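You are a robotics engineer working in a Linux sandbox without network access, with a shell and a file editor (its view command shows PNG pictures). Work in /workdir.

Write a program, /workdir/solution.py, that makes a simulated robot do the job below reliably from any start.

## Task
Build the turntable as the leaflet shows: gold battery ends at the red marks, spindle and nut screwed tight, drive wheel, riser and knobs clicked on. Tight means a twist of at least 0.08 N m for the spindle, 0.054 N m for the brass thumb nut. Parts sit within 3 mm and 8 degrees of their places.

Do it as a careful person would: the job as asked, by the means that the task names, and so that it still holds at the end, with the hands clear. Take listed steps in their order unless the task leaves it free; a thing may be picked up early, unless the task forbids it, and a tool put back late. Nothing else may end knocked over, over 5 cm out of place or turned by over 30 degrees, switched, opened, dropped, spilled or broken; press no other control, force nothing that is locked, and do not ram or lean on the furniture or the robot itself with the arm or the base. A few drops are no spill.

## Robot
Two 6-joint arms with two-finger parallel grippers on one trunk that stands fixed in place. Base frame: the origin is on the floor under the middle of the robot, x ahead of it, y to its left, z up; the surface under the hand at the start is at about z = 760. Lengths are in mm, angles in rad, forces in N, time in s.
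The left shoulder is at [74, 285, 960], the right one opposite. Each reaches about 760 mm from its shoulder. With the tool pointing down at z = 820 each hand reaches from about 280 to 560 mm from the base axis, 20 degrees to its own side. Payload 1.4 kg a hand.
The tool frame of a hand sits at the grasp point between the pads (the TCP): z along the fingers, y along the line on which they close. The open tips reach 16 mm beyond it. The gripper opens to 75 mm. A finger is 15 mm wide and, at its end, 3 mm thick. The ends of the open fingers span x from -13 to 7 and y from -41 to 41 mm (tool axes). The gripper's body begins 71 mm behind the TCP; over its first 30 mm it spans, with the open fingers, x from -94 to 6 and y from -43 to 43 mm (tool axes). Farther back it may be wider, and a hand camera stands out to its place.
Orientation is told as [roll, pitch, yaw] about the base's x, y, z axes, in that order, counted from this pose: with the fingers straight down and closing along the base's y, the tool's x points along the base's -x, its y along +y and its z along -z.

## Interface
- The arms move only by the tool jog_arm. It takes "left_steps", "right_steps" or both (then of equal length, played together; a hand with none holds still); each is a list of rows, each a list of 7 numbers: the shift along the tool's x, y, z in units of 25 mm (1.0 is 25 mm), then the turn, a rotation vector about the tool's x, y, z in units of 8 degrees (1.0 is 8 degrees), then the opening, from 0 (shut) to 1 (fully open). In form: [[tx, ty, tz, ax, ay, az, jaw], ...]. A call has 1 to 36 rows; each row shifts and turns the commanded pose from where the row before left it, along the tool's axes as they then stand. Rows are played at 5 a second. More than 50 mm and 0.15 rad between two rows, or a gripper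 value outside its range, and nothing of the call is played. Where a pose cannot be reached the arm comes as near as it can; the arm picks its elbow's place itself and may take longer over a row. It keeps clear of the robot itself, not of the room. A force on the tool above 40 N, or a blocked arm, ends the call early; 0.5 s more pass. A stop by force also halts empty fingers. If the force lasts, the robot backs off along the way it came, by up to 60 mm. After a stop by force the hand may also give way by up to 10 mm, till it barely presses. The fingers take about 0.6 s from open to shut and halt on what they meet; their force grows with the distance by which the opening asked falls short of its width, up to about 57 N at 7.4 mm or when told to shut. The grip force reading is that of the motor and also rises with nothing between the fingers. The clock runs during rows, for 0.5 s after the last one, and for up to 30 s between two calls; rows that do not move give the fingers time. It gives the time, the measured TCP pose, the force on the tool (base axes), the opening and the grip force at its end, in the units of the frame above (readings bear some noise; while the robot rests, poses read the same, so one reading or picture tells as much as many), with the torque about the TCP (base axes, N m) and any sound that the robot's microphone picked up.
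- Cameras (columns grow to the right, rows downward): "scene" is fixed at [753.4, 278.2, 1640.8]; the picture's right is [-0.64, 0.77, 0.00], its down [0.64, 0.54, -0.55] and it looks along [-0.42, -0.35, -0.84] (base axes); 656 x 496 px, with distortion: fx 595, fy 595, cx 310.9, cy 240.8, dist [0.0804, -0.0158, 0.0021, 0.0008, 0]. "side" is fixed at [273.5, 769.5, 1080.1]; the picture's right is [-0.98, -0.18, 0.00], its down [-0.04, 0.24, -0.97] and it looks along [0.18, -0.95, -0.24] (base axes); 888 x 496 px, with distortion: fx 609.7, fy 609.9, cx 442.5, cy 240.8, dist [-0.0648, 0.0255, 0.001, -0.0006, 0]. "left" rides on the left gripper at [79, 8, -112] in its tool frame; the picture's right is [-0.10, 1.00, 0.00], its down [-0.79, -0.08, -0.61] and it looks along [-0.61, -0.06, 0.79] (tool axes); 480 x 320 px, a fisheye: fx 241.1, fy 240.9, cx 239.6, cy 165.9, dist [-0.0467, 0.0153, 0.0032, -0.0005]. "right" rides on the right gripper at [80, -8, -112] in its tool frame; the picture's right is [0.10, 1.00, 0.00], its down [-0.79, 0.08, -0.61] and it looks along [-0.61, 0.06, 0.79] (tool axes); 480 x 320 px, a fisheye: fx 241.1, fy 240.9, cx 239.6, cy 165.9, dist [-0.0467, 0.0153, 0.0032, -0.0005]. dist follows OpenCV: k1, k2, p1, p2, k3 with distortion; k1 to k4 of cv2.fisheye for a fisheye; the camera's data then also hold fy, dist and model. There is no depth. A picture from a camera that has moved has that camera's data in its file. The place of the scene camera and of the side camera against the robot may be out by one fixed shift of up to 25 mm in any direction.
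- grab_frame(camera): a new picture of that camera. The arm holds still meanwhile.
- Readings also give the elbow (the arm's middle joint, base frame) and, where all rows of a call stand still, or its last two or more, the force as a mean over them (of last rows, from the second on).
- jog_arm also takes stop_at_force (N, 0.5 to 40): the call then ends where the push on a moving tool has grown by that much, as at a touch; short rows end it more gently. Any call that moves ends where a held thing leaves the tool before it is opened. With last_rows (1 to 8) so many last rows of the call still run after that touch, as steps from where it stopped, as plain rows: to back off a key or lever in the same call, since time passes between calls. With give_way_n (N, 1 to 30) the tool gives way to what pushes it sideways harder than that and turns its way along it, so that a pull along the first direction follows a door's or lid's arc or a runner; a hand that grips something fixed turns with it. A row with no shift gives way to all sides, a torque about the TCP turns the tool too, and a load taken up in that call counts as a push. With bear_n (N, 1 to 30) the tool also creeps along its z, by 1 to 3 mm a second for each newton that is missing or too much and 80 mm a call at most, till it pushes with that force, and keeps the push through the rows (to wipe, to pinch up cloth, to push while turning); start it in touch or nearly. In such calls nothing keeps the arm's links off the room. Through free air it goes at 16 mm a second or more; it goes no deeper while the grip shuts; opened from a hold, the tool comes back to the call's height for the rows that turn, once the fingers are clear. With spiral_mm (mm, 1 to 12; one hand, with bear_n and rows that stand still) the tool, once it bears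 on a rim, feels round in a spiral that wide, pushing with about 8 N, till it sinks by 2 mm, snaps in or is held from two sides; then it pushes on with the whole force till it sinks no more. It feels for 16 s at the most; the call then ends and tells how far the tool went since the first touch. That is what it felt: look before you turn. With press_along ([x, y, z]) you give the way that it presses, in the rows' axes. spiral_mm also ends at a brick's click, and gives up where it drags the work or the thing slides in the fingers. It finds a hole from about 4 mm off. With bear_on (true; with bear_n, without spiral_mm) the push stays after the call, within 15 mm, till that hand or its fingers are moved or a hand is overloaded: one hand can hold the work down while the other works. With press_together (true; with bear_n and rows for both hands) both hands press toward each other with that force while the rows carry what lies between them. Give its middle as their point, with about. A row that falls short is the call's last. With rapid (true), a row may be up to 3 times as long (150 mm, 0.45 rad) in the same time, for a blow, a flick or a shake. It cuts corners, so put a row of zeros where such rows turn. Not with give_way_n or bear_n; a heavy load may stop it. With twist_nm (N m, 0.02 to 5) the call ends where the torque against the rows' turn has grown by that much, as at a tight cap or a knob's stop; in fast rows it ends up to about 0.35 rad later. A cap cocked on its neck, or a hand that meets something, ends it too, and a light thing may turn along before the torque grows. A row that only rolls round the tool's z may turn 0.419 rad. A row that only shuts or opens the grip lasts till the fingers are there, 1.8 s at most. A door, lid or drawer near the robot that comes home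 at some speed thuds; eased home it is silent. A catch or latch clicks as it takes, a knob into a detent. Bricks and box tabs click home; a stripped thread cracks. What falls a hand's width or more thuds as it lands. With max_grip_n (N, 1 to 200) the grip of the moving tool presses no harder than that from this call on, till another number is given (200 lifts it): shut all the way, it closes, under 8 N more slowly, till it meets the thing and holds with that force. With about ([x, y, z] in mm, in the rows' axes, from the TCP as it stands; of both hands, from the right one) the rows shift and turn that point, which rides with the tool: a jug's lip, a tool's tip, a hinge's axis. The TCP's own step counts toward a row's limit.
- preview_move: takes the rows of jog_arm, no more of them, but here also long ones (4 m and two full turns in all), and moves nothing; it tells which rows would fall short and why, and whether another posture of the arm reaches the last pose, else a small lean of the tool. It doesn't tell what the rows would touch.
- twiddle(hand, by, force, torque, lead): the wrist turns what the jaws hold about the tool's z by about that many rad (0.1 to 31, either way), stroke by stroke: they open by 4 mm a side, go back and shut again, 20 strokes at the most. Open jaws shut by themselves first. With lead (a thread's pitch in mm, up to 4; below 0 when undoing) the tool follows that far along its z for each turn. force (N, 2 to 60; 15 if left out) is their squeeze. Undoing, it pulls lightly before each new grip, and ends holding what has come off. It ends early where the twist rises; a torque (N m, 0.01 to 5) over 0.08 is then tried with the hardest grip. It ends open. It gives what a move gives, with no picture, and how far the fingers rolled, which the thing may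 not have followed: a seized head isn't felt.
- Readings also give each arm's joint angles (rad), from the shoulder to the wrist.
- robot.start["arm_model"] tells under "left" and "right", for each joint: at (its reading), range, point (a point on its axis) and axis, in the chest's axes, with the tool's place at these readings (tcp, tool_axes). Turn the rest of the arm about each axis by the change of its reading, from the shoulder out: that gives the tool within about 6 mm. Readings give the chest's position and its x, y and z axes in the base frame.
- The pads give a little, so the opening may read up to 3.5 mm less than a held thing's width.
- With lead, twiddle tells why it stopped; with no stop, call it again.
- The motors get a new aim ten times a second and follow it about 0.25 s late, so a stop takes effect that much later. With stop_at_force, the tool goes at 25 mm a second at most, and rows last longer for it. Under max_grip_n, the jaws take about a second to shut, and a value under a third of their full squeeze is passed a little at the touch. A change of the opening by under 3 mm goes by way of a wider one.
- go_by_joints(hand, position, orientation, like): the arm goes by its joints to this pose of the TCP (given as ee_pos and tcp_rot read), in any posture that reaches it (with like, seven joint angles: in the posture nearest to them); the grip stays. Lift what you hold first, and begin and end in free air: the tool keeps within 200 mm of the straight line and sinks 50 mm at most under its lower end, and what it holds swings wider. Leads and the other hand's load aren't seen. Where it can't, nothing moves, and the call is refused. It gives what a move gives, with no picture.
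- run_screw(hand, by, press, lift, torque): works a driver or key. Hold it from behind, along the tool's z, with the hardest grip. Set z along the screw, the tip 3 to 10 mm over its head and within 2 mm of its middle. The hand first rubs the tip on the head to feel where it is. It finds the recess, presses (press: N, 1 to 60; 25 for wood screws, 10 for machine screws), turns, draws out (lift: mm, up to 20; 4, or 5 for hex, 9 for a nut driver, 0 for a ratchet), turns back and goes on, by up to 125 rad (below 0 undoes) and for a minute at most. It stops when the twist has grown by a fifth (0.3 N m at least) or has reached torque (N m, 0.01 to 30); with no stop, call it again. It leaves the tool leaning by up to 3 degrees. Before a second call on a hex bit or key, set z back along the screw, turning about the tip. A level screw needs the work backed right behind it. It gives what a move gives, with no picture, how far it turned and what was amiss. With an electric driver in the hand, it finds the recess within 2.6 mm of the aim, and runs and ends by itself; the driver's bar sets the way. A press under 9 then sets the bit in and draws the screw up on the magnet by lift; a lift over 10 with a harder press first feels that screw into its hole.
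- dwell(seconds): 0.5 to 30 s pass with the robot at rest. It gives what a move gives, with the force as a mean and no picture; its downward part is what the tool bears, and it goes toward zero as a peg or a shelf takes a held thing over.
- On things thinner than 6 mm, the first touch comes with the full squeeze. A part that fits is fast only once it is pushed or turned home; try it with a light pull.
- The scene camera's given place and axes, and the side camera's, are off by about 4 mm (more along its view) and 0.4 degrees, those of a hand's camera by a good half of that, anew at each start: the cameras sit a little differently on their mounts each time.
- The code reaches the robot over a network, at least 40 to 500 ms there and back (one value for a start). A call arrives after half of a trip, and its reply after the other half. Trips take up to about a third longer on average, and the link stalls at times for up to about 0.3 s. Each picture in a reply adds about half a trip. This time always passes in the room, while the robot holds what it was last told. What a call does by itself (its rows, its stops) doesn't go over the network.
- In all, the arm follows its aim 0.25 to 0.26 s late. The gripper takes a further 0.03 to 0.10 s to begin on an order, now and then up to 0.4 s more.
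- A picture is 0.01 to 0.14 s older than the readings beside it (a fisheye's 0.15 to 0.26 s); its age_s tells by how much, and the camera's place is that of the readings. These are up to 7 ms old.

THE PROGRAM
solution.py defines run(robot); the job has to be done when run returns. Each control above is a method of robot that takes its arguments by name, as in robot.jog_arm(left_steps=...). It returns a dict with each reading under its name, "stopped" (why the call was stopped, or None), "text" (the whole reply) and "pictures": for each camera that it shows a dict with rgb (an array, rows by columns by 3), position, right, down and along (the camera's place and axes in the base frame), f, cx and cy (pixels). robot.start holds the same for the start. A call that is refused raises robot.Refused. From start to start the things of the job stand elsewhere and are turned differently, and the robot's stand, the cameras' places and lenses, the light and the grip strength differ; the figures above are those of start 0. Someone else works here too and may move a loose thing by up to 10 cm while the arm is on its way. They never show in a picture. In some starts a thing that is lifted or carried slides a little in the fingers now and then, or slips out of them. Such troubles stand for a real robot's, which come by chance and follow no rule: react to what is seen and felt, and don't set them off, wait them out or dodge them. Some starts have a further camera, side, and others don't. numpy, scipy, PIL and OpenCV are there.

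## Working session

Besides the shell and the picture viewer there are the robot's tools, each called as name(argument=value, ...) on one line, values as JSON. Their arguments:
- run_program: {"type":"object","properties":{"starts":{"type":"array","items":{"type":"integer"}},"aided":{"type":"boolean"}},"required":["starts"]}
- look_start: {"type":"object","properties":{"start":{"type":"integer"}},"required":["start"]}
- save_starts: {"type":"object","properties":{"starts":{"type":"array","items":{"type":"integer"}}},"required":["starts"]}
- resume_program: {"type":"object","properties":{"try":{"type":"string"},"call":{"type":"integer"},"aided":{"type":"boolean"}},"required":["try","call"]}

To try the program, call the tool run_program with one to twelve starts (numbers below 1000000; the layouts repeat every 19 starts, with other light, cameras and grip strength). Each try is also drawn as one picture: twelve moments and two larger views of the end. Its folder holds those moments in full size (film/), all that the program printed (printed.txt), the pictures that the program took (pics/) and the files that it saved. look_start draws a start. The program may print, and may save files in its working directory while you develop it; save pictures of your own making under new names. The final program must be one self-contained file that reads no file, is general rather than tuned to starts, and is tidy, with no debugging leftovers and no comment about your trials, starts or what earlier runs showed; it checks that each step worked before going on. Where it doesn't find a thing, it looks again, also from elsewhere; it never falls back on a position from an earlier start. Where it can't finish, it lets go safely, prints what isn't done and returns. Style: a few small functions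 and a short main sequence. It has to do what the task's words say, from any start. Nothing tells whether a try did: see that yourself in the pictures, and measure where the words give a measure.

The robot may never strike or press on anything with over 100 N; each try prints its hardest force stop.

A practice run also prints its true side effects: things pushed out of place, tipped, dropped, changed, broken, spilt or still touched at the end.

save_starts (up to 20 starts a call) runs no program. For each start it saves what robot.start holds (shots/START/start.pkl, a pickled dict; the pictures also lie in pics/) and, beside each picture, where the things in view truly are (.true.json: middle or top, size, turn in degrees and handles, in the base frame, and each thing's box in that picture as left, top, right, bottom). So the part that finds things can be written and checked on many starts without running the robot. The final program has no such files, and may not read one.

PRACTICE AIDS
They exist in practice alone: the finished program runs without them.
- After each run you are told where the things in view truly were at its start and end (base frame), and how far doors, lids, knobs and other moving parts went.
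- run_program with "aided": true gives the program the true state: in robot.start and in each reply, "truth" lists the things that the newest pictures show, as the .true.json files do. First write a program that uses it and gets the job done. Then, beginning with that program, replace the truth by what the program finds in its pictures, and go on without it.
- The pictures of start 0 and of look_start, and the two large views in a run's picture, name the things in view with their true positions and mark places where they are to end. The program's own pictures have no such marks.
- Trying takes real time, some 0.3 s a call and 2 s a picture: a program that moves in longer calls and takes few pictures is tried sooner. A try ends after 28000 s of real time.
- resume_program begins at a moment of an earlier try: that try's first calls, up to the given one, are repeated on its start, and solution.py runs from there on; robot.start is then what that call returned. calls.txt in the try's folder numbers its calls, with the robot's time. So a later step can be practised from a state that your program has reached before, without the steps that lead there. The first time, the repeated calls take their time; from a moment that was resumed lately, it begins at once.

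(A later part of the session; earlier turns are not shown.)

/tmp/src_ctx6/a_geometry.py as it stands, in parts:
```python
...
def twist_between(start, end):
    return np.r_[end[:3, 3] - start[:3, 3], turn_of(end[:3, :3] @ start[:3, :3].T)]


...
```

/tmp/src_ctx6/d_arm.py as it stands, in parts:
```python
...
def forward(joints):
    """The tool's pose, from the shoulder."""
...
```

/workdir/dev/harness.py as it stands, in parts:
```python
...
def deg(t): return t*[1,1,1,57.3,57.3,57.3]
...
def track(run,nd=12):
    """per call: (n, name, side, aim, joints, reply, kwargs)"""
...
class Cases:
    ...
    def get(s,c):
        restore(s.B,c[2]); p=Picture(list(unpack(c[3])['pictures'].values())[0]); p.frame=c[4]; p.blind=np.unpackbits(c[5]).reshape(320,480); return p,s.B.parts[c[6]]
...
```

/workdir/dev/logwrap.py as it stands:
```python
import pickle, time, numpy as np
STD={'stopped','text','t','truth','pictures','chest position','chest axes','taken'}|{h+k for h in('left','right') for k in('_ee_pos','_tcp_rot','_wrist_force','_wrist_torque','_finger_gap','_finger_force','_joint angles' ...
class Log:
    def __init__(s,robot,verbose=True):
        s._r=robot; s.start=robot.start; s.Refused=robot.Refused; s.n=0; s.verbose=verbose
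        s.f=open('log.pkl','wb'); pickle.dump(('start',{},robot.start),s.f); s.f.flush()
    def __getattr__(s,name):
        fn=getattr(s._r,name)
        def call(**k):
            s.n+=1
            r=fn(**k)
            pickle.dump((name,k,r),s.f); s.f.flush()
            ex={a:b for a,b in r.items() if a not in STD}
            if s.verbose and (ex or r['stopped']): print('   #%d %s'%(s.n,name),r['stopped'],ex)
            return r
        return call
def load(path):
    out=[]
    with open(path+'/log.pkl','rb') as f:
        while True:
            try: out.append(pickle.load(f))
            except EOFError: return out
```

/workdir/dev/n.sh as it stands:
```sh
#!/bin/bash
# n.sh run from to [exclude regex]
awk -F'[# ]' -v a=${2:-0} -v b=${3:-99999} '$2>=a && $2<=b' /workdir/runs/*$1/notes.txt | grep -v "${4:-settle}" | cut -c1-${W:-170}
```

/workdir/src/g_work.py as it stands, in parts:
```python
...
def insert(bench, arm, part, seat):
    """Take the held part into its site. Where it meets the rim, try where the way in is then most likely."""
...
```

run_program(starts=[24,33,36,31])

```text
start 24: the program ran to its end; ended at 803 s after 506 calls; force stops 0; side effects: none; picture: runs/021_start24/film.png
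truly, at the start (base frame, mm): roller middle [632.0, -142.0, 783.0], turned -90.0 degrees; roller middle [632.0, -198.0, 783.0], turned -90.0 degrees; roller middle [632.0, -254.0, 783.0], turned -90.0 degrees; roller middle [632.0, -310.0, 783.0], turned -90.0 degrees; battery middle [478.0, -141.0, 779.0], turned -90.0 degrees; battery middle [478.0, -193.0, 779.0], turned -90.0 degrees; circuit board middle [556.0, -312.0, 784.0], turned -90.0 degrees; motor middle [394.0, -108.0, 772.0], turned -49.0 degrees; ball bearing middle [458.0, 140.0, 780.0], turned -90.0 degrees; turntable platter middle [580.0, 210.0, 782.0], turned -90.0 degrees; spacer washer middle [458.0, 195.0, 779.0], turned -90.0 degrees; drive wheel middle [558.0, -197.0, 774.0], turned -90.0 degrees; spindle middle [535.0, -264.0, 799.0], turned -108.0 degrees; brass thumb nut middle [385.0, 288.0, 766.0], turned -61.0 degrees; display riser middle [514.0, 368.0, 783.0], turned -148.0 degrees; control knob middle [405.0, -162.0, 767.0], turned 70.0 degrees
truly, at the end (base frame, mm): roller middle [608.0, 40.0, 797.0], turned -45.0 degrees; roller middle [526.0, 41.0, 797.0], turned -135.0 degrees; roller middle [608.0, -41.0, 797.0], turned -136.0 degrees; roller middle [526.0, -41.0, 797.0], turned -45.0 degrees; battery middle [567.0, 35.0, 786.0], turned 90.0 degrees; battery middle [566.0, -37.0, 786.0], turned -90.0 degrees; circuit board middle [515.0, 0.0, 793.0], turned -90.0 degrees; motor middle [627.0, 0.0, 791.0], turned 15.0 degrees; ball bearing middle [458.0, 140.0, 780.0], turned -90.0 degrees; turntable platter middle [580.0, 210.0, 782.0], turned -90.0 degrees; spacer washer middle [458.0, 195.0, 779.0], turned -90.0 degrees; drive wheel middle [627.0, 0.0, 801.0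], turned -45.0 degrees; spindle middle [535.0, -264.0, 799.0], turned -108.0 degrees; brass thumb nut middle [385.0, 288.0, 766.0], turned -61.0 degrees; display riser middle [514.0, 368.0, 783.0], turned -148.0 degrees; control knob middle [405.0, -162.0, 767.0], turned 70.0 degrees
dev limit
finds 8 cpu 86

start 33: the program ran to its end; ended at 2601 s after 1535 calls; force stops 0; side effects: turn nut is still touched; picture: runs/021_start33/film.png
truly, at the start (base frame, mm): roller middle [582.0, 8.0, 783.0], turned -90.0 degrees; roller middle [582.0, -48.0, 783.0], turned -90.0 degrees; roller middle [582.0, -104.0, 783.0], turned -90.0 degrees; roller middle [582.0, -160.0, 783.0], turned -90.0 degrees; battery middle [428.0, 9.0, 779.0], turned -90.0 degrees; battery middle [428.0, -43.0, 779.0], turned -90.0 degrees; circuit board middle [506.0, -162.0, 784.0], turned -90.0 degrees; motor middle [331.0, -239.0, 772.0], turned 78.0 degrees; ball bearing middle [408.0, 290.0, 780.0], turned -90.0 degrees; turntable platter middle [530.0, 360.0, 782.0], turned -90.0 degrees; spacer washer middle [408.0, 345.0, 779.0], turned -90.0 degrees; drive wheel middle [493.0, -21.0, 774.0], turned -83.0 degrees; spindle middle [476.0, -102.0, 799.0], turned -94.0 degrees; brass thumb nut middle [343.0, 235.0, 766.0], turned -176.0 degrees; display riser middle [346.0, 486.0, 777.0], turned -40.0 degrees; control knob middle [354.0, -89.0, 767.0], turned 72.0 degrees
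truly, at the end (base frame, mm): roller middle [557.0, 190.0, 797.0], turned -45.0 degrees; roller middle [476.0, 191.0, 797.0], turned -135.0 degrees; roller middle [557.0, 109.0, 797.0], turned -135.0 degrees; roller middle [475.0, 109.0, 797.0], turned -45.0 degrees; battery middle [516.0, 186.0, 786.0], turned 90.0 degrees; battery middle [516.0, 114.0, 786.0], turned -90.0 degrees; circuit board middle [464.0, 149.0, 793.0], turned -90.0 degrees; motor middle [576.0, 150.0, 791.0], turned 109.0 degrees; ball bearing middle [516.0, 150.0, 805.0], turned -143.0 degrees; turntable platter middle [516.0, 150.0, 812.0], turned -120.0 degrees; spacer washer middle [516.0, 150.0, 827.0], turned -41.0 degrees; drive wheel middle [576.0, 150.0, 801.0], turned -64.0 degrees; spindle middle [516.0, 150.0, 810.0], turned -63.0 degrees; brass thumb nut middle [516.0, 150.0, 836.0], turned -177.0 degrees; display riser middle [346.0, 486.0, 777.0], turned -40.0 degrees; control knob middle [354.0, -89.0, 767.0], turned 72.0 degrees
dev limit
finds 1 cpu 134

start 36: the program ran to its end; ended at 1178 s after 643 calls; force stops 0; side effects: none; picture: runs/021_start36/film.png
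truly, at the start (base frame, mm): roller middle [482.0, 58.0, 783.0], turned -90.0 degrees; roller middle [482.0, 2.0, 783.0], turned -90.0 degrees; roller middle [482.0, -54.0, 783.0], turned -90.0 degrees; roller middle [482.0, -110.0, 783.0], turned -90.0 degrees; battery middle [328.0, 59.0, 779.0], turned -90.0 degrees; battery middle [328.0, 7.0, 779.0], turned -90.0 degrees; circuit board middle [406.0, -112.0, 784.0], turned -90.0 degrees; motor middle [233.0, -223.0, 772.0], turned -17.0 degrees; ball bearing middle [308.0, 340.0, 780.0], turned -90.0 degrees; turntable platter middle [430.0, 410.0, 782.0], turned -90.0 degrees; spacer washer middle [308.0, 395.0, 779.0], turned -90.0 degrees; drive wheel middle [409.0, -10.0, 774.0], turned 170.0 degrees; spindle middle [367.0, -89.0, 799.0], turned -177.0 degrees; brass thumb nut middle [241.0, 339.0, 766.0], turned -52.0 degrees; display riser middle [277.0, 563.0, 782.0], turned -49.0 degrees; control knob middle [283.0, -36.0, 776.0], turned 116.0 degrees
truly, at the end (base frame, mm): roller middle [458.0, 241.0, 797.0], turned -45.0 degrees; roller middle [376.0, 241.0, 797.0], turned -135.0 degrees; roller middle [458.0, 160.0, 797.0], turned -135.0 degrees; roller middle [376.0, 159.0, 797.0], turned -45.0 degrees; battery middle [416.0, 237.0, 786.0], turned 90.0 degrees; battery middle [417.0, 164.0, 786.0], turned -90.0 degrees; circuit board middle [365.0, 200.0, 793.0], turned -89.0 degrees; motor middle [477.0, 200.0, 791.0], turned 74.0 degrees; ball bearing middle [417.0, 201.0, 805.0], turned -30.0 degrees; turntable platter middle [417.0, 200.0, 812.0], turned -120.0 degrees; spacer washer middle [417.0, 200.0, 827.0], turned -41.0 degrees; drive wheel middle [477.0, 200.0, 801.0], turned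 -170.0 degrees; spindle middle [417.0, 200.0, 810.0], turned -156.0 degrees; brass thumb nut middle [417.0, 200.0, 836.0], turned 5.0 degrees; display riser middle [417.0, 200.0, 831.0], turned 172.0 degrees; control knob middle [316.0, 176.0, 797.0], turned 28.0 degrees
The turntable is built.
finds 0 cpu 96

start 31: the program ran to its end; ended at 1406 s after 774 calls; force stops 0; side effects: none; picture: runs/021_start31/film.png
truly, at the start (base frame, mm): roller middle [432.0, 8.0, 783.0], turned -90.0 degrees; roller middle [432.0, -48.0, 783.0], turned -90.0 degrees; roller middle [432.0, -104.0, 783.0], turned -90.0 degrees; roller middle [432.0, -160.0, 783.0], turned -90.0 degrees; battery middle [278.0, 9.0, 779.0], turned -90.0 degrees; battery middle [278.0, -43.0, 779.0], turned -90.0 degrees; circuit board middle [356.0, -162.0, 784.0], turned -90.0 degrees; motor middle [193.0, 136.0, 772.0], turned -86.0 degrees; ball bearing middle [258.0, 290.0, 780.0], turned -90.0 degrees; turntable platter middle [380.0, 360.0, 782.0], turned -90.0 degrees; spacer washer middle [258.0, 345.0, 779.0], turned -90.0 degrees; drive wheel middle [380.0, -59.0, 774.0], turned -59.0 degrees; spindle middle [327.0, -129.0, 799.0], turned -14.0 degrees; brass thumb nut middle [185.0, 442.0, 766.0], turned 69.0 degrees; display riser middle [327.0, 550.0, 777.0], turned 29.0 degrees; control knob middle [184.0, -80.0, 767.0], turned -48.0 degrees
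truly, at the end (base frame, mm): roller middle [407.0, 191.0, 797.0], turned -45.0 degrees; roller middle [326.0, 191.0, 797.0], turned -135.0 degrees; roller middle [408.0, 110.0, 797.0], turned -135.0 degrees; roller middle [326.0, 109.0, 797.0], turned -45.0 degrees; battery middle [366.0, 187.0, 786.0], turned 90.0 degrees; battery middle [368.0, 114.0, 786.0], turned -90.0 degrees; circuit board middle [315.0, 150.0, 793.0], turned -89.0 degrees; motor middle [427.0, 150.0, 791.0], turned -28.0 degrees; turntable platter middle [367.0, 150.0, 812.0], turned -75.0 degrees; spacer washer middle [367.0, 150.0, 827.0], turned -56.0 degrees; drive wheel middle [427.0, 150.0, 801.0], turned 160.0 degrees; spindle middle [367.0, 150.0, 810.0], turned -13.0 degrees; brass thumb nut middle [367.0, 150.0, 836.0], turned 76.0 degrees; display riser middle [367.0, 150.0, 831.0], turned -61.0 degrees; control knob middle [266.0, 126.0, 797.0], turned 112.0 degrees; control knob middle [266.0, 174.0, 797.0], turned 162.0 degrees
The turntable is built.
finds 5 cpu 168
```

```bash
cd /workdir; dev/n.sh 021_start24 0 9999 'settle\|look\|  spot\|inhand\|shut\|PROBE\|STROKE\|  press'
```

```text
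#36 SEARCH riser 11 1.43 [-36.1,368.1,22.5] tilt 12  cpu 2.8
#36 SEARCH platter 11 1.35 [29.9,210.3,21.8] tilt 0  cpu 1.1
#36 SEARCH wheel 11 1.21 [8.,-196.9,13.8] tilt 0  cpu 1.4
#36 SEARCH motor 11 1.12 [-156.5,-108.,12.5] tilt 0  cpu 3.4
#36 SEARCH nut 11 1.44 [-165.7,287.9,6.] tilt 0  cpu 1.6
#36 SEARCH spindle 11 0.89 [-15.6,-264.,39.] tilt 0  cpu 4.5
#36 SEARCH knob 11 1.33 [-145.5,-162.4,7.3] tilt 0  cpu 1.9
#36 SEARCH knob 11 1.29 [-88.7,-334.4,16.3] tilt 0  cpu 1.1
#36 PLAN roller 0 right (40, 0) base (41, 45) t=69
#55 DIP roller 0 [0.,0.] [-0.8,0.8,-7.8]
#59 PRESSED [3.2,-0.6,0.7]
#62 PLAN roller 1 right (27, 0) base (32, -45) t=116
#85 DIP roller 0 [0.,0.] [-0.6,1.,-1.6]
#86   rub [-6.,-6.3,-12.1]
#93 DIP roller 1 [0.7,-0.9] [-0.4,-0.6,-5.6]
#97 PRESSED [1.1,-1.2,0.2]
#100 PLAN roller 2 right (25, 0) base (32, -45) t=159
#122 DIP roller 0 [0.,0.] [0.4,-0.8,-1.6]
#123   rub [-3.2,-5.1,-9.2]
#131 DIP roller 1 [-0.7,1.1] [-0.2,0.6,-0.6]
#132   rub [-0.4,-0.5,-1.2]
#133   rub [-0.1,-0.7,-1.2]
#134   rub [-0.,-1.,-1.3]
#135   rub [-0.7,-3.5,-10.9]
#138 PRESSED [1.,-1.,0.4]
#141 PLAN roller 3 right (25, 0) base (27, 45) t=209
#159 DIP roller 0 [0.,0.] [-0.3,-0.,-4.2]
#162 PRESSED [0.8,-0.3,0.2]
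#165 PLAN battery 4 right (5, 0) mat (5, 90) t=238
#180 PLAN battery 4 left (30, -90) base (30, 0) t=260
#199   SLID 0.89 1.20 65 [0.,-0.,-1.2,-0.,-1.2,0.] 13.00
#207 DIP battery 0 [0.,0.] [0.2,-0.3,-2.2]
#211 PRESSED [2.2,-2.2,2.]
#214 PLAN battery 5 right (25, 0) base (25, 0) t=306
#230 DIP battery 0 [0.,0.] [-0.7,-0.6,-3.5]
#233 PRESSED [1.4,-0.5,0.2]
#236 PLAN board 6 right (20, 0) base (20, 0) t=338
#261 DIP board 0 [0.,0.] [-0.4,-1.1,-3.6]
#264 PRESSED [1.3,0.4,0.4]
#267 PLAN motor 7 right (40, -30) base (40, 30) t=374
#284 DIP motor 0 [0.,0.] [0.3,1.5,-0.7]
#285   rub [-1.,3.5,-4.7]
#289 PRESSED [0.2,1.2,0.1]
#292 PLAN wheel 8 right (40, -10) base (40, 30) t=404
#324 DIP wheel 0 [0.,0.] [0.9,-1.2,-4.6]
#326   ! heard: snap stops so far: 1 stopped in row 6 (right hand): the arm was blocked
#327   ! stops so far: 1
#327   MISHAP in press stopped in row 6 (right hand): the arm was blocked; the commanded pose is now the measured one
#328   ! stops so far: 1
#329   ! stops so far: 1
#329 FIND wheel t=444
#330   ! stops so far: 1
#331   ! stops so far: 1
#333   ! stops so far: 1
#334   ! stops so far: 1
#335 SEARCH wheel 2 1.07 [77.2,0.2,40.8] tilt 0 ENTERED cpu 0.8
#336   ! stops so far: 1
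#338   ! stops so far: 1
#339   ! stops so far: 1
#340 SEARCH wheel 2 1.11 [77.2,0.6,40.8] tilt 0 ENTERED cpu 0.8
#340 PLAN wheel 8 left (45, -30) base (45, -30) t=483
#341   ! stops so far: 1
#343   ! stops so far: 1
#344   ! stops so far: 1
#345   ! stops so far: 1
#346   ! stops so far: 1
#347   ! stops so far: 1
#348   ! stops so far: 1
#349   ! stops so far: 1
#350   ! stops so far: 1
#351   ! stops so far: 1
#353   ! stops so far: 2 stopped in row 7 (left hand): the arm was blocked
#354   ! stops so far: 2
#354   MISHAP in press stopped in row 7 (left hand): the arm was blocked; the commanded pose is now the measured one
#355   ! stops so far: 2
#356   ! stops so far: 2
#356 FIND wheel t=501
#357   ! stops so far: 2
#358   ! stops so far: 2
#360   ! stops so far: 2
#361 SEARCH wheel 2 1.03 [77.2,0.5,40.8] tilt 0 ENTERED cpu 0.7
#362   ! stops so far: 2
#363   ! stops so far: 2
#365   ! stops so far: 2
#366 SEARCH wheel 2 1.12 [77.2,0.3,40.8] tilt 0 ENTERED cpu 0.3
#366 PLAN wheel 8 right (45, 10) base (45, 10) t=529
#367   ! stops so far: 2
#368   ! stops so far: 2
#370   ! stops so far: 2
#371   ! stops so far: 2
#372   ! stops so far: 2
#373   ! stops so far: 2
#374   ! stops so far: 2
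#375   ! stops so far: 2
#376   ! stops so far: 2
#378   ! stops so far: 3 stopped in row 7 (right hand): the arm was blocked
#379   ! stops so far: 3
#379   MISHAP in press stopped in row 7 (right hand): the arm was blocked; the commanded pose is now the measured one
#380   ! stops so far: 3
#381   ! stops so far: 3
#381 FIND wheel t=556
#382   ! stops so far: 3
#384   ! stops so far: 3
#385   ! stops so far: 3
#386 SEARCH wheel 2 1.13 [77.,0.1,40.8] tilt 0 ENTERED cpu 0.7
#387   ! stops so far: 3
#389   ! stops so far: 3
#390   ! stops so far: 3
#391 SEARCH wheel 2 1.13 [77.3,0.4,40.8] tilt 0 ENTERED cpu 0.7
#391 PLAN wheel 8 right (50, 40) base (50, 40) t=584
#392   ! stops so far: 3
#394   ! stops so far: 3
#395   ! stops so far: 3
#396   ! stops so far: 3
#397   ! stops so far: 3
#398   ! stops so far: 3
#399   ! stops so far: 3
#400   ! stops so far: 3
#401   ! stops so far: 3
#402   ! stops so far: 3
#404   ! stops so far: 4 stopped in row 6 (right hand): the arm was blocked
#405   ! stops so far: 4
#405   MISHAP in press stopped in row 6 (right hand): the arm was blocked; the commanded pose is now the measured one
#406   ! stops so far: 4
#407   ! stops so far: 4
#407 FIND wheel t=602
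#408   ! stops so far: 4
#409   ! stops so far: 4
#411   ! stops so far: 4
#412 SEARCH wheel 2 1.01 [77.,0.2,40.8] tilt 0 ENTERED cpu 0.5
#413   ! stops so far: 4
#414   ! stops so far: 4
#416   ! stops so far: 4
#417 SEARCH wheel 2 1.18 [77.2,0.9,40.8] tilt 0 ENTERED cpu 0.5
#417 PLAN wheel 8 right (45, 60) base (45, 60) t=630
#418   ! stops so far: 4
#420   ! stops so far: 4
#421   ! stops so far: 4
#422   ! stops so far: 4
#423   ! stops so far: 4
#424   ! stops so far: 4
#426   ! stops so far: 5 stopped in row 6 (right hand): the arm was blocked
#427   ! stops so far: 5
#427   MISHAP in press stopped in row 6 (right hand): the arm was blocked; the commanded pose is now the measured one
#428   ! stops so far: 5
#429   ! stops so far: 5
#429 FIND wheel t=645
#430   ! stops so far: 5
#431   ! stops so far: 5
#433   ! stops so far: 5
#434 SEARCH wheel 2 1.06 [77.3,0.7,40.8] tilt 0 ENTERED cpu 0.7
#435   ! stops so far: 5
#436   ! stops so far: 5
#438   ! stops so far: 5
#439 SEARCH wheel 2 1.15 [77.3,0.6,40.8] tilt 0 ENTERED cpu 0.6
#439 PLAN wheel 8 left (45, -10) base (45, -10) t=674
#440   ! stops so far: 5
#441   ! stops so far: 5
#443   ! stops so far: 5
#444   ! stops so far: 5
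#445   ! stops so far: 5
#446   ! stops so far: 5
#447   ! stops so far: 5
#448   ! stops so far: 5
#449   ! stops so far: 5
#451   ! stops so far: 6 stopped in row 7 (left hand): the arm was blocked
#452   ! stops so far: 6
#452   MISHAP in press stopped in row 7 (left hand): the arm was blocked; the commanded pose is now the measured one
#453   ! stops so far: 6
#454   ! stops so far: 6
#454 FIND wheel t=701
#455   ! stops so far: 6
#457   ! stops so far: 6
#458   ! stops so far: 6
#459 SEARCH wheel 2 1.01 [76.9,1.3,40.8] tilt 0 ENTERED cpu 0.7
#460   ! stops so far: 6
#462   ! stops so far: 6
#463   ! stops so far: 6
#464 SEARCH wheel 2 1.03 [76.9,0.4,40.8] tilt 0 ENTERED cpu 0.4
#464 PLAN wheel 8 left (45, -50) base (45, -50) t=729
#465   ! stops so far: 6
#467   ! stops so far: 6
#468   ! stops so far: 6
#469   ! stops so far: 6
#470   ! stops so far: 6
#471   ! stops so far: 6
#472   ! stops so far: 6
#473   ! stops so far: 6
#474   ! stops so far: 6
#475   ! stops so far: 6
#477   ! stops so far: 7 stopped in row 7 (left hand): the arm was blocked
#478   ! stops so far: 7
#478   MISHAP in press stopped in row 7 (left hand): the arm was blocked; the commanded pose is now the measured one
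#479   ! stops so far: 7
#480   ! stops so far: 7
#480 FIND wheel t=748
#481   ! stops so far: 7
#482   ! stops so far: 7
#484   ! stops so far: 7
#485 SEARCH wheel 2 1.04 [76.4,0.5,40.8] tilt 0 ENTERED cpu 0.6
#486   ! stops so far: 7
#487   ! stops so far: 7
#489   ! stops so far: 7
#490 SEARCH wheel 2 1.13 [76.6,0.5,40.8] tilt 0 ENTERED cpu 0.4
#490 PLAN wheel 8 right (40, 10) base (40, 10) t=776
#491   ! stops so far: 7
#492   ! stops so far: 7
#494   ! stops so far: 7
#495   ! stops so far: 7
#496   ! stops so far: 7
#497   ! stops so far: 7
#498   ! stops so far: 7
#499   ! stops so far: 7
#500   ! stops so far: 7
#501   ! stops so far: 7
#503   ! stops so far: 8 stopped in row 7 (right hand): the arm was blocked
#504   ! stops so far: 8
#504   MISHAP in press stopped in row 7 (right hand): the arm was blocked; the commanded pose is now the measured one
#505   ! stops so far: 8
#506   ! stops so far: 8
#506 FIND wheel t=803
#506 END t=803 cpu 86
```

```bash
cd /workdir; grep -n STD dev/logwrap.py; sed -i "s/^STD=\(.*\)$/STD=set(\1)|{'stops so far'}/" dev/logwrap.py; grep -n STD dev/logwrap.py; cd dev; cat > /tmp/q.py <<'EOF'
import sys; sys.path.insert(0,'/workdir/dev')
from harness import *
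np.set_printoptions(precision=1,suppress=True,linewidth=200)
for run in ('021_start24','021_start33','021_start36','018_start45'):
    T=track(run)
    for i,(n,name,s,aim,q,r,k) in enumerate(T):
        if name=='jog_arm':
            d=twist_between(forward(q),forward(aim))
            if r['stopped'] and 'blocked' in r['stopped'] or np.linalg.norm(d[:3])>28 and not r['stopped']:
                print(run,n,bool(r['stopped']),len(k[s+'_steps']),np.degrees(aim-q),deg(d),'%.0f'%np.linalg.norm(d[:3]),r.get(s+'_mean force',r.get(s+'_wrist_force')),r.get('heard',''))
print(T[0][5].keys())
T=track('021_start24'); print(T[326][5]['text'])
EOF
python /tmp/q.py | awk 'NR<=14 || /snap/ || !/start33/'
```

```text
2:STD={'stopped','text','t','truth','pictures','chest position','chest axes','taken'}|{h+k for h in('left','right') for k in('_ee_pos','_tcp_rot','_wrist_force','_wrist_torque','_finger_gap','_finger_force','_joint angles','_elbow','_mean force'," joints allow a turn about the tool's z of")}
13:            ex={a:b for a,b in r.items() if a not in STD}
2:STD=set({'stopped','text','t','truth','pictures','chest position','chest axes','taken'}|{h+k for h in('left','right') for k in('_ee_pos','_tcp_rot','_wrist_force','_wrist_torque','_finger_gap','_finger_force','_joint angles','_elbow','_mean force'," joints allow a turn about the tool's z of")})|{'stops so far'}
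13:            ex={a:b for a,b in r.items() if a not in STD}
021_start24 58 False 6 [ 0.   1.7  1.1  2.9  0.  -0.2] [-17.  -10.9 -31.6  -3.    4.8  -0.1] 37 [0.53, 0.3, 3.86] 
021_start24 132 False 8 [-0.1  1.8  1.1  1.8  0.1  0.3] [-14.7  -8.6 -28.   -2.2   4.2   0.2] 33 [-1.4, -1.1, 3.1] 
021_start24 133 False 8 [-0.2  1.8  0.8  1.1 -0.3  0.1] [-10.   -8.1 -24.9  -2.    3.1  -0.2] 28 [0.2, 0.1, 3.9] 
021_start24 137 False 6 [0.1 1.4 1.2 2.  0.3 0.4] [-16.6  -6.9 -25.   -2.1   4.2   0.6] 31 [0.91, 0.6, 3.42] 
021_start24 210 False 6 [-0.   2.8  1.7  3.7 -0.8  0.1] [-30.1  13.9 -39.1   3.3   7.5  -0.3] 51 [2.15, -1.55, 7.25] 
021_start24 232 False 6 [-0.   2.7  1.8  2.7  0.5  0. ] [-26.  -13.4 -38.2  -3.2   6.6   0.2] 48 [0.4, -0.65, 5.65] 
021_start24 263 False 6 [-0.1  2.7  1.6  1.8  0.4 -0. ] [-19.5 -13.4 -33.7  -3.2   5.3   0. ] 41 [1.37, 0.58, 6.88] 
021_start24 285 False 8 [-0.3  1.5  1.1  3.  -0.2  0.2] [-16.4 -13.  -30.3  -2.9   4.8  -0.2] 37 [3.0, 1.6, 4.4] 
021_start24 288 False 6 [ 0.   3.2  2.1  5.6 -0.2  0. ] [-36.2 -19.6 -57.6  -5.3   9.5  -0.1] 71 [-0.96, -0.39, 6.31] 
021_start24 326 True 6 [-0.   6.6  3.3 11.8 -0.3  0. ] [ -74.6  -40.9 -105.7  -10.4   19.1   -0.2] 136 [1.07, 0.67, 11.55] snap
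021_start24 353 True 7 [-0.1  6.8  3.5 13.3  0.2 -0. ] [ -82.9   42.8 -112.8   11.    20.9    0. ] 146 [0.31, -0.04, 14.37] 
021_start24 378 True 7 [ 0.1  6.7  3.4 12.9  2.1  0. ] [ -79.1  -40.3 -112.8  -10.6   20.5    1.4] 144 [1.34, 0.63, 14.14] 
021_start24 404 True 6 [-0.1  6.4  4.  14.2 -1.6 -0. ] [ -83.7  -46.6 -119.3  -11.8   21.7   -1.2] 153 [0.95, 0.51, 12.91] 
021_start24 426 True 6 [ 0.   6.6  3.5 11.  -4.  -0.1] [ -68.9  -41.6 -108.   -11.4   18.1   -2.3] 135 [0.65, 0.31, 13.34] 
021_start24 451 True 7 [-0.1  6.9  3.4 12.7 -2.1  0. ] [ -81.4   40.2 -111.8   10.2   20.7   -1.2] 144 [2.29, -0.96, 14.0] 
021_start24 477 True 7 [ 0.   6.6  3.8 11.7  2.6  0.1] [ -76.8   42.2 -106.2   10.9   19.3    1.5] 138 [0.64, -0.55, 13.81] 
021_start24 503 True 7 [ 0.   6.7  3.2 11.2  1.7  0. ] [ -72.8  -37.4 -105.5   -9.6   18.9    0.9] 134 [0.52, 0.04, 12.47] 
021_start33 343 False 6 [ 0.   5.1  3.2  5.5  0.2 -0. ] [-55.2  16.2 -61.6   3.9  13.3   0.1] 84 [-0.31, -0.81, 12.29] snap
021_start36 215 False 6 [-0.2  1.7  1.3  2.8 -0.4 -0.1] [-24.2   7.5 -16.3   1.8   5.5  -0.4] 30 [0.65, 0.04, 6.24] 
021_start36 244 False 6 [-0.   2.3  1.3  3.2 -0.3 -0.1] [-27.9   6.8 -24.8   1.6   6.6  -0.2] 38 [1.28, -0.15, 5.73] 
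021_start36 271 False 6 [-0.   4.1  2.1 -0.6  3.5 -0. ] [-21.1  13.5 -38.    4.3   5.1  -0.1] 46 [1.27, -0.09, 13.91] 
021_start36 634 False 6 [-0.1  3.5  2.1  0.5  0.  -0. ] [-21.6   6.2 -28.1   1.8   5.7  -0.1] 36 [0.56, -0.68, 12.57] snap
018_start45 283 False 6 [-0.   2.8  1.8  2.   1.8 -0. ] [-16.8 -19.5 -35.6  -4.8   4.8   0.3] 44 [0.57, 1.89, 8.01] 
018_start45 315 False 6 [-0.   2.3  1.4  2.2 -0.   0.1] [-23.5   8.  -23.4   1.9   5.5   0. ] 34 [0.17, -0.29, 6.94] 
018_start45 344 False 6 [ 0.   4.3  2.4  0.2 -0.1 -0.1] [-26.2   9.2 -39.1   2.2   6.5  -0.1] 48 [0.59, -0.19, 15.23] 
018_start45 898 False 8 [ 0.3  3.1  0.6  0.8  2.4 -0.4] [-10.9  11.6 -24.    3.4   3.8  -0.2] 29 [-1.1, -0.1, 6.0] 
018_start45 1051 False 6 [ 0.   3.6  2.1 -0.1  4.4  0. ] [-17.4  17.2 -34.    5.6   4.4  -0.2] 42 [0.94, 0.2, 13.91] snap
dict_keys(['stopped', 'text', 't', 'left_ee_pos', 'left_tcp_rot', 'left_wrist_force', 'left_wrist_torque', 'left_finger_gap', 'left_finger_force', 'left_joint angles', 'left_elbow', 'right_ee_pos', 'right_tcp_rot', 'right_wrist_force', 'right_wrist_torque', 'right_finger_gap', 'right_finger_force', 'right_joint angles', 'right_elbow', 'chest position', 'chest axes', 'pictures', 'arm_model'])
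t: 440.7
left_ee_pos: [279.0, 423.4, 1028.1]
left_tcp_rot: [0.014, -0.03, 0.007]
left_wrist_force: [0.4, -0.3, 0.3]
left_mean force: [0.48, 0.02, 0.08]
left_wrist_torque: [0.02, -0.02, -0.01]
left_finger_gap: 20.0
left_finger_force: 0.1
left_joint angles: [-0.438, 0.056, 0.0, 1.573, 1.482, 1.573, -0.433]
left_elbow: [91.0, 315.1, 1223.8]
right_ee_pos: [617.8, 4.0, 826.0]
right_tcp_rot: [0.026, -0.78, 0.504]
right_wrist_force: [-1.3, -0.4, 0.2]
right_mean force: [1.07, 0.67, 11.55]
right_wrist_torque: [0.0, -0.03, -0.06]
right_finger_gap: 28.4
right_finger_force: 21.9
right_joint angles: [0.49, 1.077, 0.0, 0.965, 0.321, 1.534, -0.01]
right_elbow: [283.1, -181.1, 1085.1]
right joints allow a turn about the tool's z of: [2.094, -2.094]
chest position: [0.0, 0.1, 959.8]
chest axes: [[1.0, 0.0, 0.0], [0.0, 1.0, 0.0], [0.0, 0.0, 1.0]]
heard: snap
stops so far: 1
stopped in row 6 (right hand): the arm was blocked; the commanded pose is now the measured one
```

```bash
cd /workdir; W=120 dev/n.sh 021_start33 0 900 'settle\|look\|  spot\|inhand\|shut\|  press\|stops so'
```

```text
#34 SEARCH riser 11 1.28 [-154.1,335.9,17.5] tilt 0  cpu 4.3
#34 SEARCH platter 11 1.30 [29.9,210.2,21.8] tilt 0  cpu 1.0
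#34 SEARCH wheel 11 1.19 [-7.4,-170.7,13.8] tilt 0  cpu 1.5
#34 SEARCH motor 11 1.10 [-168.9,-389.,12.5] tilt 0  cpu 3.5
#34 SEARCH nut 11 1.39 [-157.2,85.5,6.] tilt 0  cpu 1.7
#34 SEARCH spindle 11 0.89 [-24.5,-252.,39.] tilt 0  cpu 3.7
#34 SEARCH knob 11 1.38 [-145.7,-239.3,7.3] tilt 0  cpu 1.8
#34 SEARCH knob 11 1.33 [-60.7,-361.9,7.3] tilt 0  cpu 1.8
#34 PLAN roller 0 left (31, 0) base (31, 45) t=71
#60 DIP roller 0 [0.,0.] [-1.1,0.2,-0.5]
#61   rub [-0.6,1.,-0.3]
#62   rub [-0.4,1.4,-0.8]
#63   rub [-0.9,-0.1,-0.4]
#64   rub [-29.8,15.1,-21.5]
#73 DIP roller 1 [1.2,0.2] [0.5,0.7,-4.7]
#76 PRESSED [2.6,-1.6,0.7]
#79 PLAN roller 1 left (36, 0) base (30, -45) t=161
#102 DIP roller 0 [0.,0.] [-0.5,-0.1,-1.2]
#103   rub [-0.2,0.5,-1.1]
#104   rub [-0.3,1.8,-1.2]
#105   rub [-0.7,0.5,-1.3]
#106   rub [-0.4,2.,-1.4]
#119 DIP roller 1 [1.2,-0.4] [1.5,-0.6,-4.4]
#122 PRESSED [1.8,-1.4,0.3]
#125 PLAN roller 2 right (22, 0) base (36, -45) t=226
#149 DIP roller 0 [0.,0.] [0.4,-0.1,-2.3]
#152 PRESSED [0.5,-0.4,0.1]
#155 PLAN roller 3 right (30, 0) base (30, 45) t=274
#171 DIP roller 0 [0.,0.] [-0.8,-0.2,-4.5]
#175 PRESSED [0.9,-1.6,0.4]
#178 PLAN battery 4 left (10, 0) mat (0, 90) t=310
#194 PLAN battery 4 left (10, -90) base (10, 0) t=347
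#215 DIP battery 0 [0.,0.] [-0.8,0.3,-4.1]
#218 PRESSED [0.4,-0.3,0.7]
#221 PLAN battery 5 left (15, 0) base (15, 0) t=389
#239 DIP battery 0 [0.,0.] [-0.9,-0.1,-4.6]
#242 PRESSED [1.6,-1.,0.3]
#245 PLAN board 6 right (45, 0) base (45, 0) t=425
#264 DIP board 0 [0.,0.] [-1.,4.5,0.3]
#265   rub [0.4,4.9,0.6]
#278 DIP board 1 [0.4,-1.2] [0.4,0.3,-0.7]
#279   rub [-0.4,2.3,-6.9]
#281 PRESSED [0.5,0.8,0.8]
#284 PLAN motor 7 left (35, -60) base (35, -30) t=485
#310 DIP motor 0 [0.,0.] [0.8,0.1,-3.3]
#313 PRESSED [1.9,0.6,0.6]
#316 PLAN wheel 8 left (25, -40) base (25, -20) t=542
#339 DIP wheel 0 [0.,0.] [2.,0.1,0.1]
#340   rub [0.2,2.1,-6.2]
#343   ! heard: snap
#344 PRESSED [0.6,-0.4,0.4]
#347 PLAN spindle 9 left (30, -40) base (30, -10) t=586
#375 DIP spindle 0 [0.,0.] [1.3,-0.5,-1.6]
#376   rub [1.4,-0.2,-1.3]
#377   rub [1.5,0.1,-1.7]
#378   rub [1.3,-0.2,-1.8]
#379   rub [1.2,-0.2,-1.8]
#381 swing 90 -100 8.00
#382 PROBE 8.00 [0.5,2.6,1.8,4.3,-0.6,-0.5] 20.70 20.70 0.07
#383 STROKE -99.85 [0.2,-0.4,0.6] [-0.2,2.5,-0.4,0.6,1.5,-0.7]
#388 PROBE 7.65 [-0.2,1.6,2.2,-0.6,-1.8,-0.9] 20.90 21.30 0.03
#389 STROKE -100.18 [0.5,0.2,-1.8] [-0.3,2.1,-0.2,0.6,1.4,-0.2]
#394 PROBE 6.99 [-0.1,1.7,1.7,-0.2,-1.8,-0.6] 20.50 21.00 0.04
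#395 STROKE -100.35 [-0.5,-0.7,-2.7] [-0.1,1.9,-0.,0.3,1.2,-0.3]
#402 PROBE 6.33 [-0.4,1.9,1.6,-0.1,-1.7,-0.4] 18.00 26.00 -0.03
#403 STROKE -100.18 [0.2,-0.3,-1.3] [-0.2,2.1,-0.1,0.4,1.3,-0.3]
#410 PROBE 5.67 [-0.4,1.8,2.1,-0.5,-1.6,-0.7] 18.00 26.30 0.05
#411 STROKE -100.23 [0.3,-1.4,-1.1] [-0.,2.1,-0.1,0.5,1.3,-0.5]
#418 PROBE 5.01 [-0.4,1.8,1.9,-0.4,-1.7,-0.6] 18.30 20.90 0.01
#419 STROKE -99.98 [0.2,0.1,-1.2] [-0.3,1.9,0.2,0.2,1.5,-0.4]
#426 PROBE 4.35 [-0.2,1.5,2.4,-0.8,-1.7,-0.6] 18.00 26.50 0.07
#427 STROKE -99.99 [0.4,0.1,-1.2] [-0.3,2.2,-0.3,0.7,1.4,-0.5]
#432 PROBE 3.69 [-0.1,1.9,2.,-0.6,-1.9,-0.8] 18.30 21.10 0.03
#433 STROKE -100.08 [0.6,-1.3,0.8] [-0.1,2.3,-0.,0.4,1.3,-0.6]
#438 PROBE 3.03 [-0.3,1.6,2.4,-1.,-1.9,-0.9] 18.30 20.80 -0.01
#439 STROKE -100.20 [0.2,-1.,-0.5] [-0.1,2.2,-0.2,0.5,1.3,-0.4]
#444 PROBE 2.37 [-0.3,1.7,1.8,-0.4,-2.,-0.6] 18.00 26.30 0.00
#445 STROKE -100.29 [-1.7,-2.2,-2.5] [0.1,2.,-0.3,0.4,1.4,-0.5]
#452 PROBE 1.71 [-0.4,1.5,2.4,-0.8,-1.8,-0.6] 18.00 26.30 0.04
#453 STROKE -100.15 [-0.3,-0.6,-1.7] [-0.2,1.9,0.2,0.1,1.4,-0.4]
#458 PROBE 1.05 [-0.3,1.6,2.3,-0.8,-1.8,-0.5] 18.30 21.00 0.05
#459 STROKE -100.06 [0.3,-0.6,-0.4] [-0.1,2.3,-0.3,0.6,1.2,-0.6]
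#464 PROBE 0.39 [-0.1,2.,1.6,-0.2,-1.9,-0.7] 18.00 26.40 0.03
#465   ! stopped in row 7 (left hand): the torque grew by the amount asked
#466 STROKE 42.61 [0.9,-0.6,0.2] [0.,0.,-0.,0.,0.,0.1]
#471 PROBE 0.23 [-0.3,1.9,1.3,0.2,-1.6,-1.1] 20.50 21.40 0.15
#472   ! stopped in row 5 (left hand): the torque grew by the amount asked
#473 STROKE 61.77 [0.7,0.2,-1.5] [0.,0.,0.1,-0.,0.,0.1]
#478 PROBE 0.13 [-0.4,1.7,2.,-0.8,-1.8,-2.2] 20.00 25.90 0.39
#478 STROKE 83.25 [1.6,0.3,-0.6] [-0.4,1.7,2.,-0.8,-1.8,-2.2]
#483 PROBE 0.10 [-0.4,1.9,1.9,-0.8,-1.7,-2.3] 20.00 26.40 0.33
#486 PLAN bearing 10 left (-5, -80) base (-5, -120) t=928
#495   SLID 0.34 0.88 126 [-0.2,-0.4,-2.7,-10.9,6.3,-0.] 19.80
#500 DIP bearing 0 [0.,0.] [-0.2,-0.3,-2.8]
#505 PRESSED [0.5,-1.4,0.4]
#512   NOSPOT board -0.13 0.33 75 [0.,0.,0.]
#512 PLAN platter 11 left (15, 10) base (15, -20) t=972
#531 DIP platter 0 [0.,0.] [-0.1,0.2,-3.4]
#535 PRESSED [0.3,0.3,0.5]
#538 PLAN washer 12 left (15, -60) base (15, -20) t=1011
#559 DIP washer 0 [0.,0.] [-0.3,0.9,-5.6]
#562 PRESSED [0.4,-1.3,0.2]
#565 PLAN nut 13 left (10, -10) base (10, -20) t=1051
#589 DIP nut 0 [0.,0.] [0.6,0.4,-2.1]
#591 swing 100 -100 7.75
#592 PROBE 7.75 [-0.4,2.6,1.7,0.5,-0.6,-0.7] 21.30 21.30 0.01
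#593 STROKE -99.30 [1.6,1.8,-0.] [-0.1,1.5,0.7,0.2,0.,-0.9]
#598 PROBE 7.40 [0.4,2.4,1.8,-0.4,0.7,-0.7] 22.90 26.40 0.03
#599 STROKE -99.79 [0.8,1.3,-0.1] [0.,1.5,0.8,-0.1,-0.2,-0.6]
#611 PROBE 6.71 [0.2,2.7,1.7,-0.2,0.1,-0.6] 21.60 20.80 0.01
#612 STROKE -99.90 [0.7,-1.2,1.7] [0.3,1.7,0.8,0.,-0.1,-0.7]
#619 PROBE 6.01 [0.2,2.5,1.6,-0.1,-0.1,-0.5] 23.10 20.50 0.03
#620 STROKE -99.82 [-0.8,-3.1,-0.4] [0.4,1.6,0.5,0.2,0.5,-0.9]
#625 PROBE 5.32 [0.1,2.1,1.8,-0.3,0.6,-0.4] 21.60 20.90 0.01
#626 STROKE -99.69 [0.,1.2,-2.] [-0.1,1.5,0.4,0.3,0.4,-0.5]
#631 PROBE 4.63 [0.,2.3,1.6,0.,0.6,-0.6] 22.90 27.00 0.04
#632 STROKE -100.00 [1.,1.4,-1.5] [-0.,1.5,0.5,0.3,-0.,-0.3]
#637 PROBE 3.93 [-0.2,2.,2.2,-0.4,0.5,-0.6] 21.60 21.20 0.04
#638 STROKE -99.55 [1.3,1.8,-1.8] [-0.1,1.3,0.7,0.3,-0.,-0.7]
#644 PROBE 3.24 [0.3,2.5,1.7,-0.1,0.2,-0.6] 22.90 26.60 0.03
#645 STROKE -99.87 [0.6,-1.5,0.] [0.2,1.5,0.7,0.2,0.2,-0.7]
#651 PROBE 2.55 [-0.2,2.7,1.5,-0.1,0.6,-0.4] 21.30 26.00 0.00
#652 STROKE -99.21 [1.4,2.9,0.8] [-0.1,1.7,0.6,0.1,-0.2,-1.]
#658 PROBE 1.85 [-0.1,2.3,1.7,-0.,-0.1,-0.4] 23.10 20.80 0.00
#659 STROKE -99.58 [0.9,1.4,-2.3] [-0.,1.2,0.8,0.1,-0.,-0.7]
#665 PROBE 1.16 [0.1,2.6,1.2,0.3,-0.2,-0.4] 21.30 25.90 0.03
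#666 STROKE -99.95 [-0.3,-0.1,-1.2] [0.1,1.5,0.5,0.1,0.1,-0.5]
#672 PROBE 0.47 [0.,2.4,1.9,-0.3,0.2,-0.6] 23.10 21.10 0.09
#673   ! stopped in row 8 (left hand): the torque grew by the amount asked
#674 STROKE 42.49 [0.9,0.3,-0.2] [-0.1,-0.,0.,0.,0.,0.1]
#684 PROBE 0.27 [-0.,2.1,2.1,-0.5,0.1,-1.] 21.60 22.10 0.08
#685   ! stopped in row 3 (left hand): the torque grew by the amount asked
#686 STROKE 87.63 [0.5,0.2,-0.9] [-0.1,0.,-0.,0.,0.,0.1]
#691 PROBE 0.22 [0.1,2.4,1.6,-0.1,0.6,-0.7] 21.60 21.20 0.04
#692   ! stopped in row 3 (left hand): the torque grew by the amount asked
#693 STROKE 87.75 [0.5,1.4,-1.1] [0.,0.,-0.1,0.,-0.,-0.]
#698 PROBE 0.18 [-0.2,2.7,1.3,0.3,0.6,-0.3] 21.60 21.70 0.03
#699   ! stopped in row 3 (left hand): the torque grew by the amount asked
#700 STROKE 87.09 [0.5,-0.2,0.3] [-0.,0.,-0.,0.,0.,0.1]
#706 PROBE 0.14 [-0.1,2.4,1.7,-0.1,0.7,-0.6] 21.60 21.10 0.05
#707   ! stopped in row 3 (left hand): the torque grew by the amount asked
#708 STROKE 87.84 [0.1,0.,0.2] [-0.1,0.1,-0.2,0.2,0.,0.1]
#714 PROBE 0.09 [-0.1,2.5,1.5,-0.1,0.6,-0.9] 21.60 21.50 0.02
#715   ! stopped in row 3 (left hand): the torque grew by the amount asked
#716 STROKE 87.98 [-0.1,0.6,-0.7] [-0.1,0.,-0.,-0.,0.,0.1]
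#724 PROBE 0.05 [0.2,2.2,1.6,-0.,0.3,-0.7] 21.60 21.80 0.07
#725   ! stopped in row 3 (left hand): the torque grew by the amount asked
#726 STROKE 88.22 [0.7,1.2,-2.2] [-0.,-0.1,0.2,-0.1,0.1,0.1]
#731 PROBE 0.01 [-0.2,2.2,2.1,-0.5,0.5,-0.9] 21.60 22.20 0.10
#732   ! stopped in row 3 (left hand): the torque grew by the amount asked
#733 STROKE 88.14 [0.8,0.6,0.3] [-0.1,0.,-0.,0.,0.,0.1]
#738 PROBE -0.03 [0.2,2.5,1.6,-0.2,0.5,-0.8] 21.60 21.00 -0.01
#739   ! stopped in row 3 (left hand): the torque grew by the amount asked
#740 STROKE 88.68 [0.,-0.6,-0.2] [0.1,0.,-0.,0.,0.1,0.]
#745 PROBE -0.07 [-0.2,2.4,1.7,-0.2,0.4,-0.7] 21.30 21.20 0.14
#746   ! stopped in row 3 (left hand): the torque grew by the amount asked
#747 STROKE 87.49 [0.8,1.7,-0.5] [-0.1,-0.1,0.1,-0.,0.,0.1]
#753 PROBE -0.11 [-0.1,2.2,1.7,-0.2,0.4,-0.7] 21.60 22.30 0.09
#754   ! stopped in row 3 (left hand): the torque grew by the amount asked
#755 STROKE 88.69 [0.3,1.1,-2.1] [-0.1,-0.,0.,0.,0.,0.1]
#760 PROBE -0.15 [0.,2.3,1.7,-0.1,0.5,-0.8] 21.60 21.40 0.07
#761   ! stopped in row 3 (left hand): the torque grew by the amount asked
#762 STROKE 87.94 [0.1,-0.4,-1.2] [0.1,-0.1,0.2,-0.2,-0.,0.]
#767 PROBE -0.19 [0.1,2.3,1.9,-0.5,0.5,-0.8] 21.60 21.20 0.06
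#768   ! stopped in row 3 (left hand): the torque grew by the amount asked
#769 STROKE 87.35 [0.3,1.,-0.2] [-0.,-0.1,0.1,-0.1,0.1,0.1]
#774 PROBE -0.24 [-0.,2.5,1.6,-0.2,0.5,-0.8] 21.60 21.20 0.02
#775   ! stopped in row 3 (left hand): the torque grew by the amount asked
#776 STROKE 88.39 [0.2,1.,0.3] [-0.1,0.,-0.,0.,0.,0.1]
#781 PROBE -0.28 [-0.1,2.6,1.6,-0.1,0.6,-0.5] 21.60 21.80 0.10
#782   ! stopped in row 3 (left hand): the torque grew by the amount asked
#783 STROKE 87.29 [-0.3,-0.9,0.4] [-0.,-0.,0.,0.,0.,0.1]
#788 PROBE -0.32 [-0.,2.5,1.5,0.1,0.6,-0.7] 21.60 21.90 -0.05
#789   ! stopped in row 3 (left hand): the torque grew by the amount asked
#790 STROKE 87.94 [0.4,-0.6,-0.8] [-0.2,-0.,-0.,0.,0.1,0.1]
#795 PROBE -0.36 [-0.2,2.2,1.8,-0.4,0.3,-0.8] 21.60 21.70 0.04
#796   ! stopped in row 3 (left hand): the torque grew by the amount asked
#797 STROKE 88.35 [-0.1,1.9,-1.7] [-0.1,-0.,0.1,-0.,0.,0.1]
#803 PROBE -0.40 [0.3,1.9,1.5,0.1,0.4,-0.9] 21.60 22.50 0.12
#804   ! stopped in row 3 (left hand): the torque grew by the amount asked
#805 STROKE 88.56 [-0.1,0.7,-4.7] [0.1,0.,-0.,0.,0.,0.1]
#810 PROBE -0.44 [-0.,1.9,2.3,-0.6,0.4,-0.8] 21.30 21.20 0.12
#811   ! stopped in row 3 (left hand): the torque grew by the amount asked
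#812 STROKE 87.17 [0.3,-0.4,-2.] [-0.,-0.,-0.,0.1,0.,0.]
#817 PROBE -0.49 [-0.1,2.2,1.8,-0.2,0.3,-0.8] 21.30 21.80 0.07
#818   ! stopped in row 3 (left hand): the torque grew by the amount asked
#819 STROKE 87.66 [1.1,1.,-1.2] [-0.1,0.,-0.,0.,0.,0.1]
#824 PROBE -0.53 [-0.1,2.4,1.5,0.1,0.5,-0.7] 21.60 21.90 0.15
#825   ! stopped in row 3 (left hand): the torque grew by the amount asked
#826 STROKE 88.12 [0.7,-0.1,-1.1] [-0.1,0.,-0.,0.,0.,0.1]
#834 PROBE -0.57 [-0.1,2.3,1.7,-0.,1.,-0.6] 21.60 22.40 0.09
#835   ! stopped in row 3 (left hand): the torque grew by the amount asked
#836 STROKE 88.50 [0.3,-0.4,-0.5] [-0.2,0.1,-0.1,0.,0.,0.1]
#841 PROBE -0.61 [-0.1,2.3,1.8,-0.3,0.7,-1.1] 21.60 21.50 0.05
#842   ! stopped in row 3 (left hand): the torque grew by the amount asked
#843 STROKE 88.56 [0.5,-0.,-0.2] [-0.1,-0.,-0.,0.,0.,0.]
#848 PROBE -0.65 [0.1,2.5,1.4,0.1,0.6,-0.8] 21.60 22.40 0.04
#849   ! stopped in row 3 (left hand): the torque grew by the amount asked
#850 STROKE 88.04 [-0.,-1.,-0.8] [0.1,-0.,0.,0.,0.,0.1]
#855 PROBE -0.69 [0.1,2.6,1.8,-0.4,0.7,-1.] 21.60 22.30 0.04
#856   ! stopped in row 3 (left hand): the torque grew by the amount asked
#857 STROKE 88.07 [0.1,-0.7,0.9] [0.1,0.1,-0.1,0.1,0.,0.1]
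#864 PROBE -0.73 [0.1,2.2,1.3,0.1,0.4,-0.9] 21.60 21.70 0.07
#865   ! stopped in row 3 (left hand): the torque grew by the amount asked
#866 STROKE 88.90 [0.2,1.5,-3.9] [-0.,-0.,0.1,-0.,0.,0.]
#872 PROBE -0.77 [0.1,2.6,1.6,-0.2,0.3,-1.] 21.30 21.30 0.06
#873   ! stopped in row 3 (left hand): the torque grew by the amount asked
#874 STROKE 86.41 [0.5,1.,0.2] [0.1,0.,-0.,0.,0.,0.1]
#879 PROBE -0.82 [-0.2,2.2,1.8,-0.,0.4,-0.5] 21.60 21.80 0.06
#880   ! stopped in row 3 (left hand): the torque grew by the amount asked
#881 STROKE 88.22 [0.6,0.3,-1.7] [-0.1,-0.,0.,0.,0.,0.1]
#886 PROBE -0.86 [0.,2.5,1.3,0.1,0.6,-0.8] 21.60 21.90 0.08
#887   ! stopped in row 3 (left hand): the torque grew by the amount asked
#888 STROKE 88.22 [0.6,1.,-0.6] [0.,-0.,0.,-0.,-0.,-0.]
#896 PROBE -0.90 [-0.2,2.2,2.1,-0.5,0.6,-0.7] 21.60 21.60 0.04
#897   ! stopped in row 3 (left hand): the torque grew by the amount asked
#898 STROKE 87.90 [0.4,0.7,-0.3] [-0.1,-0.,0.,0.,0.,0.]
```

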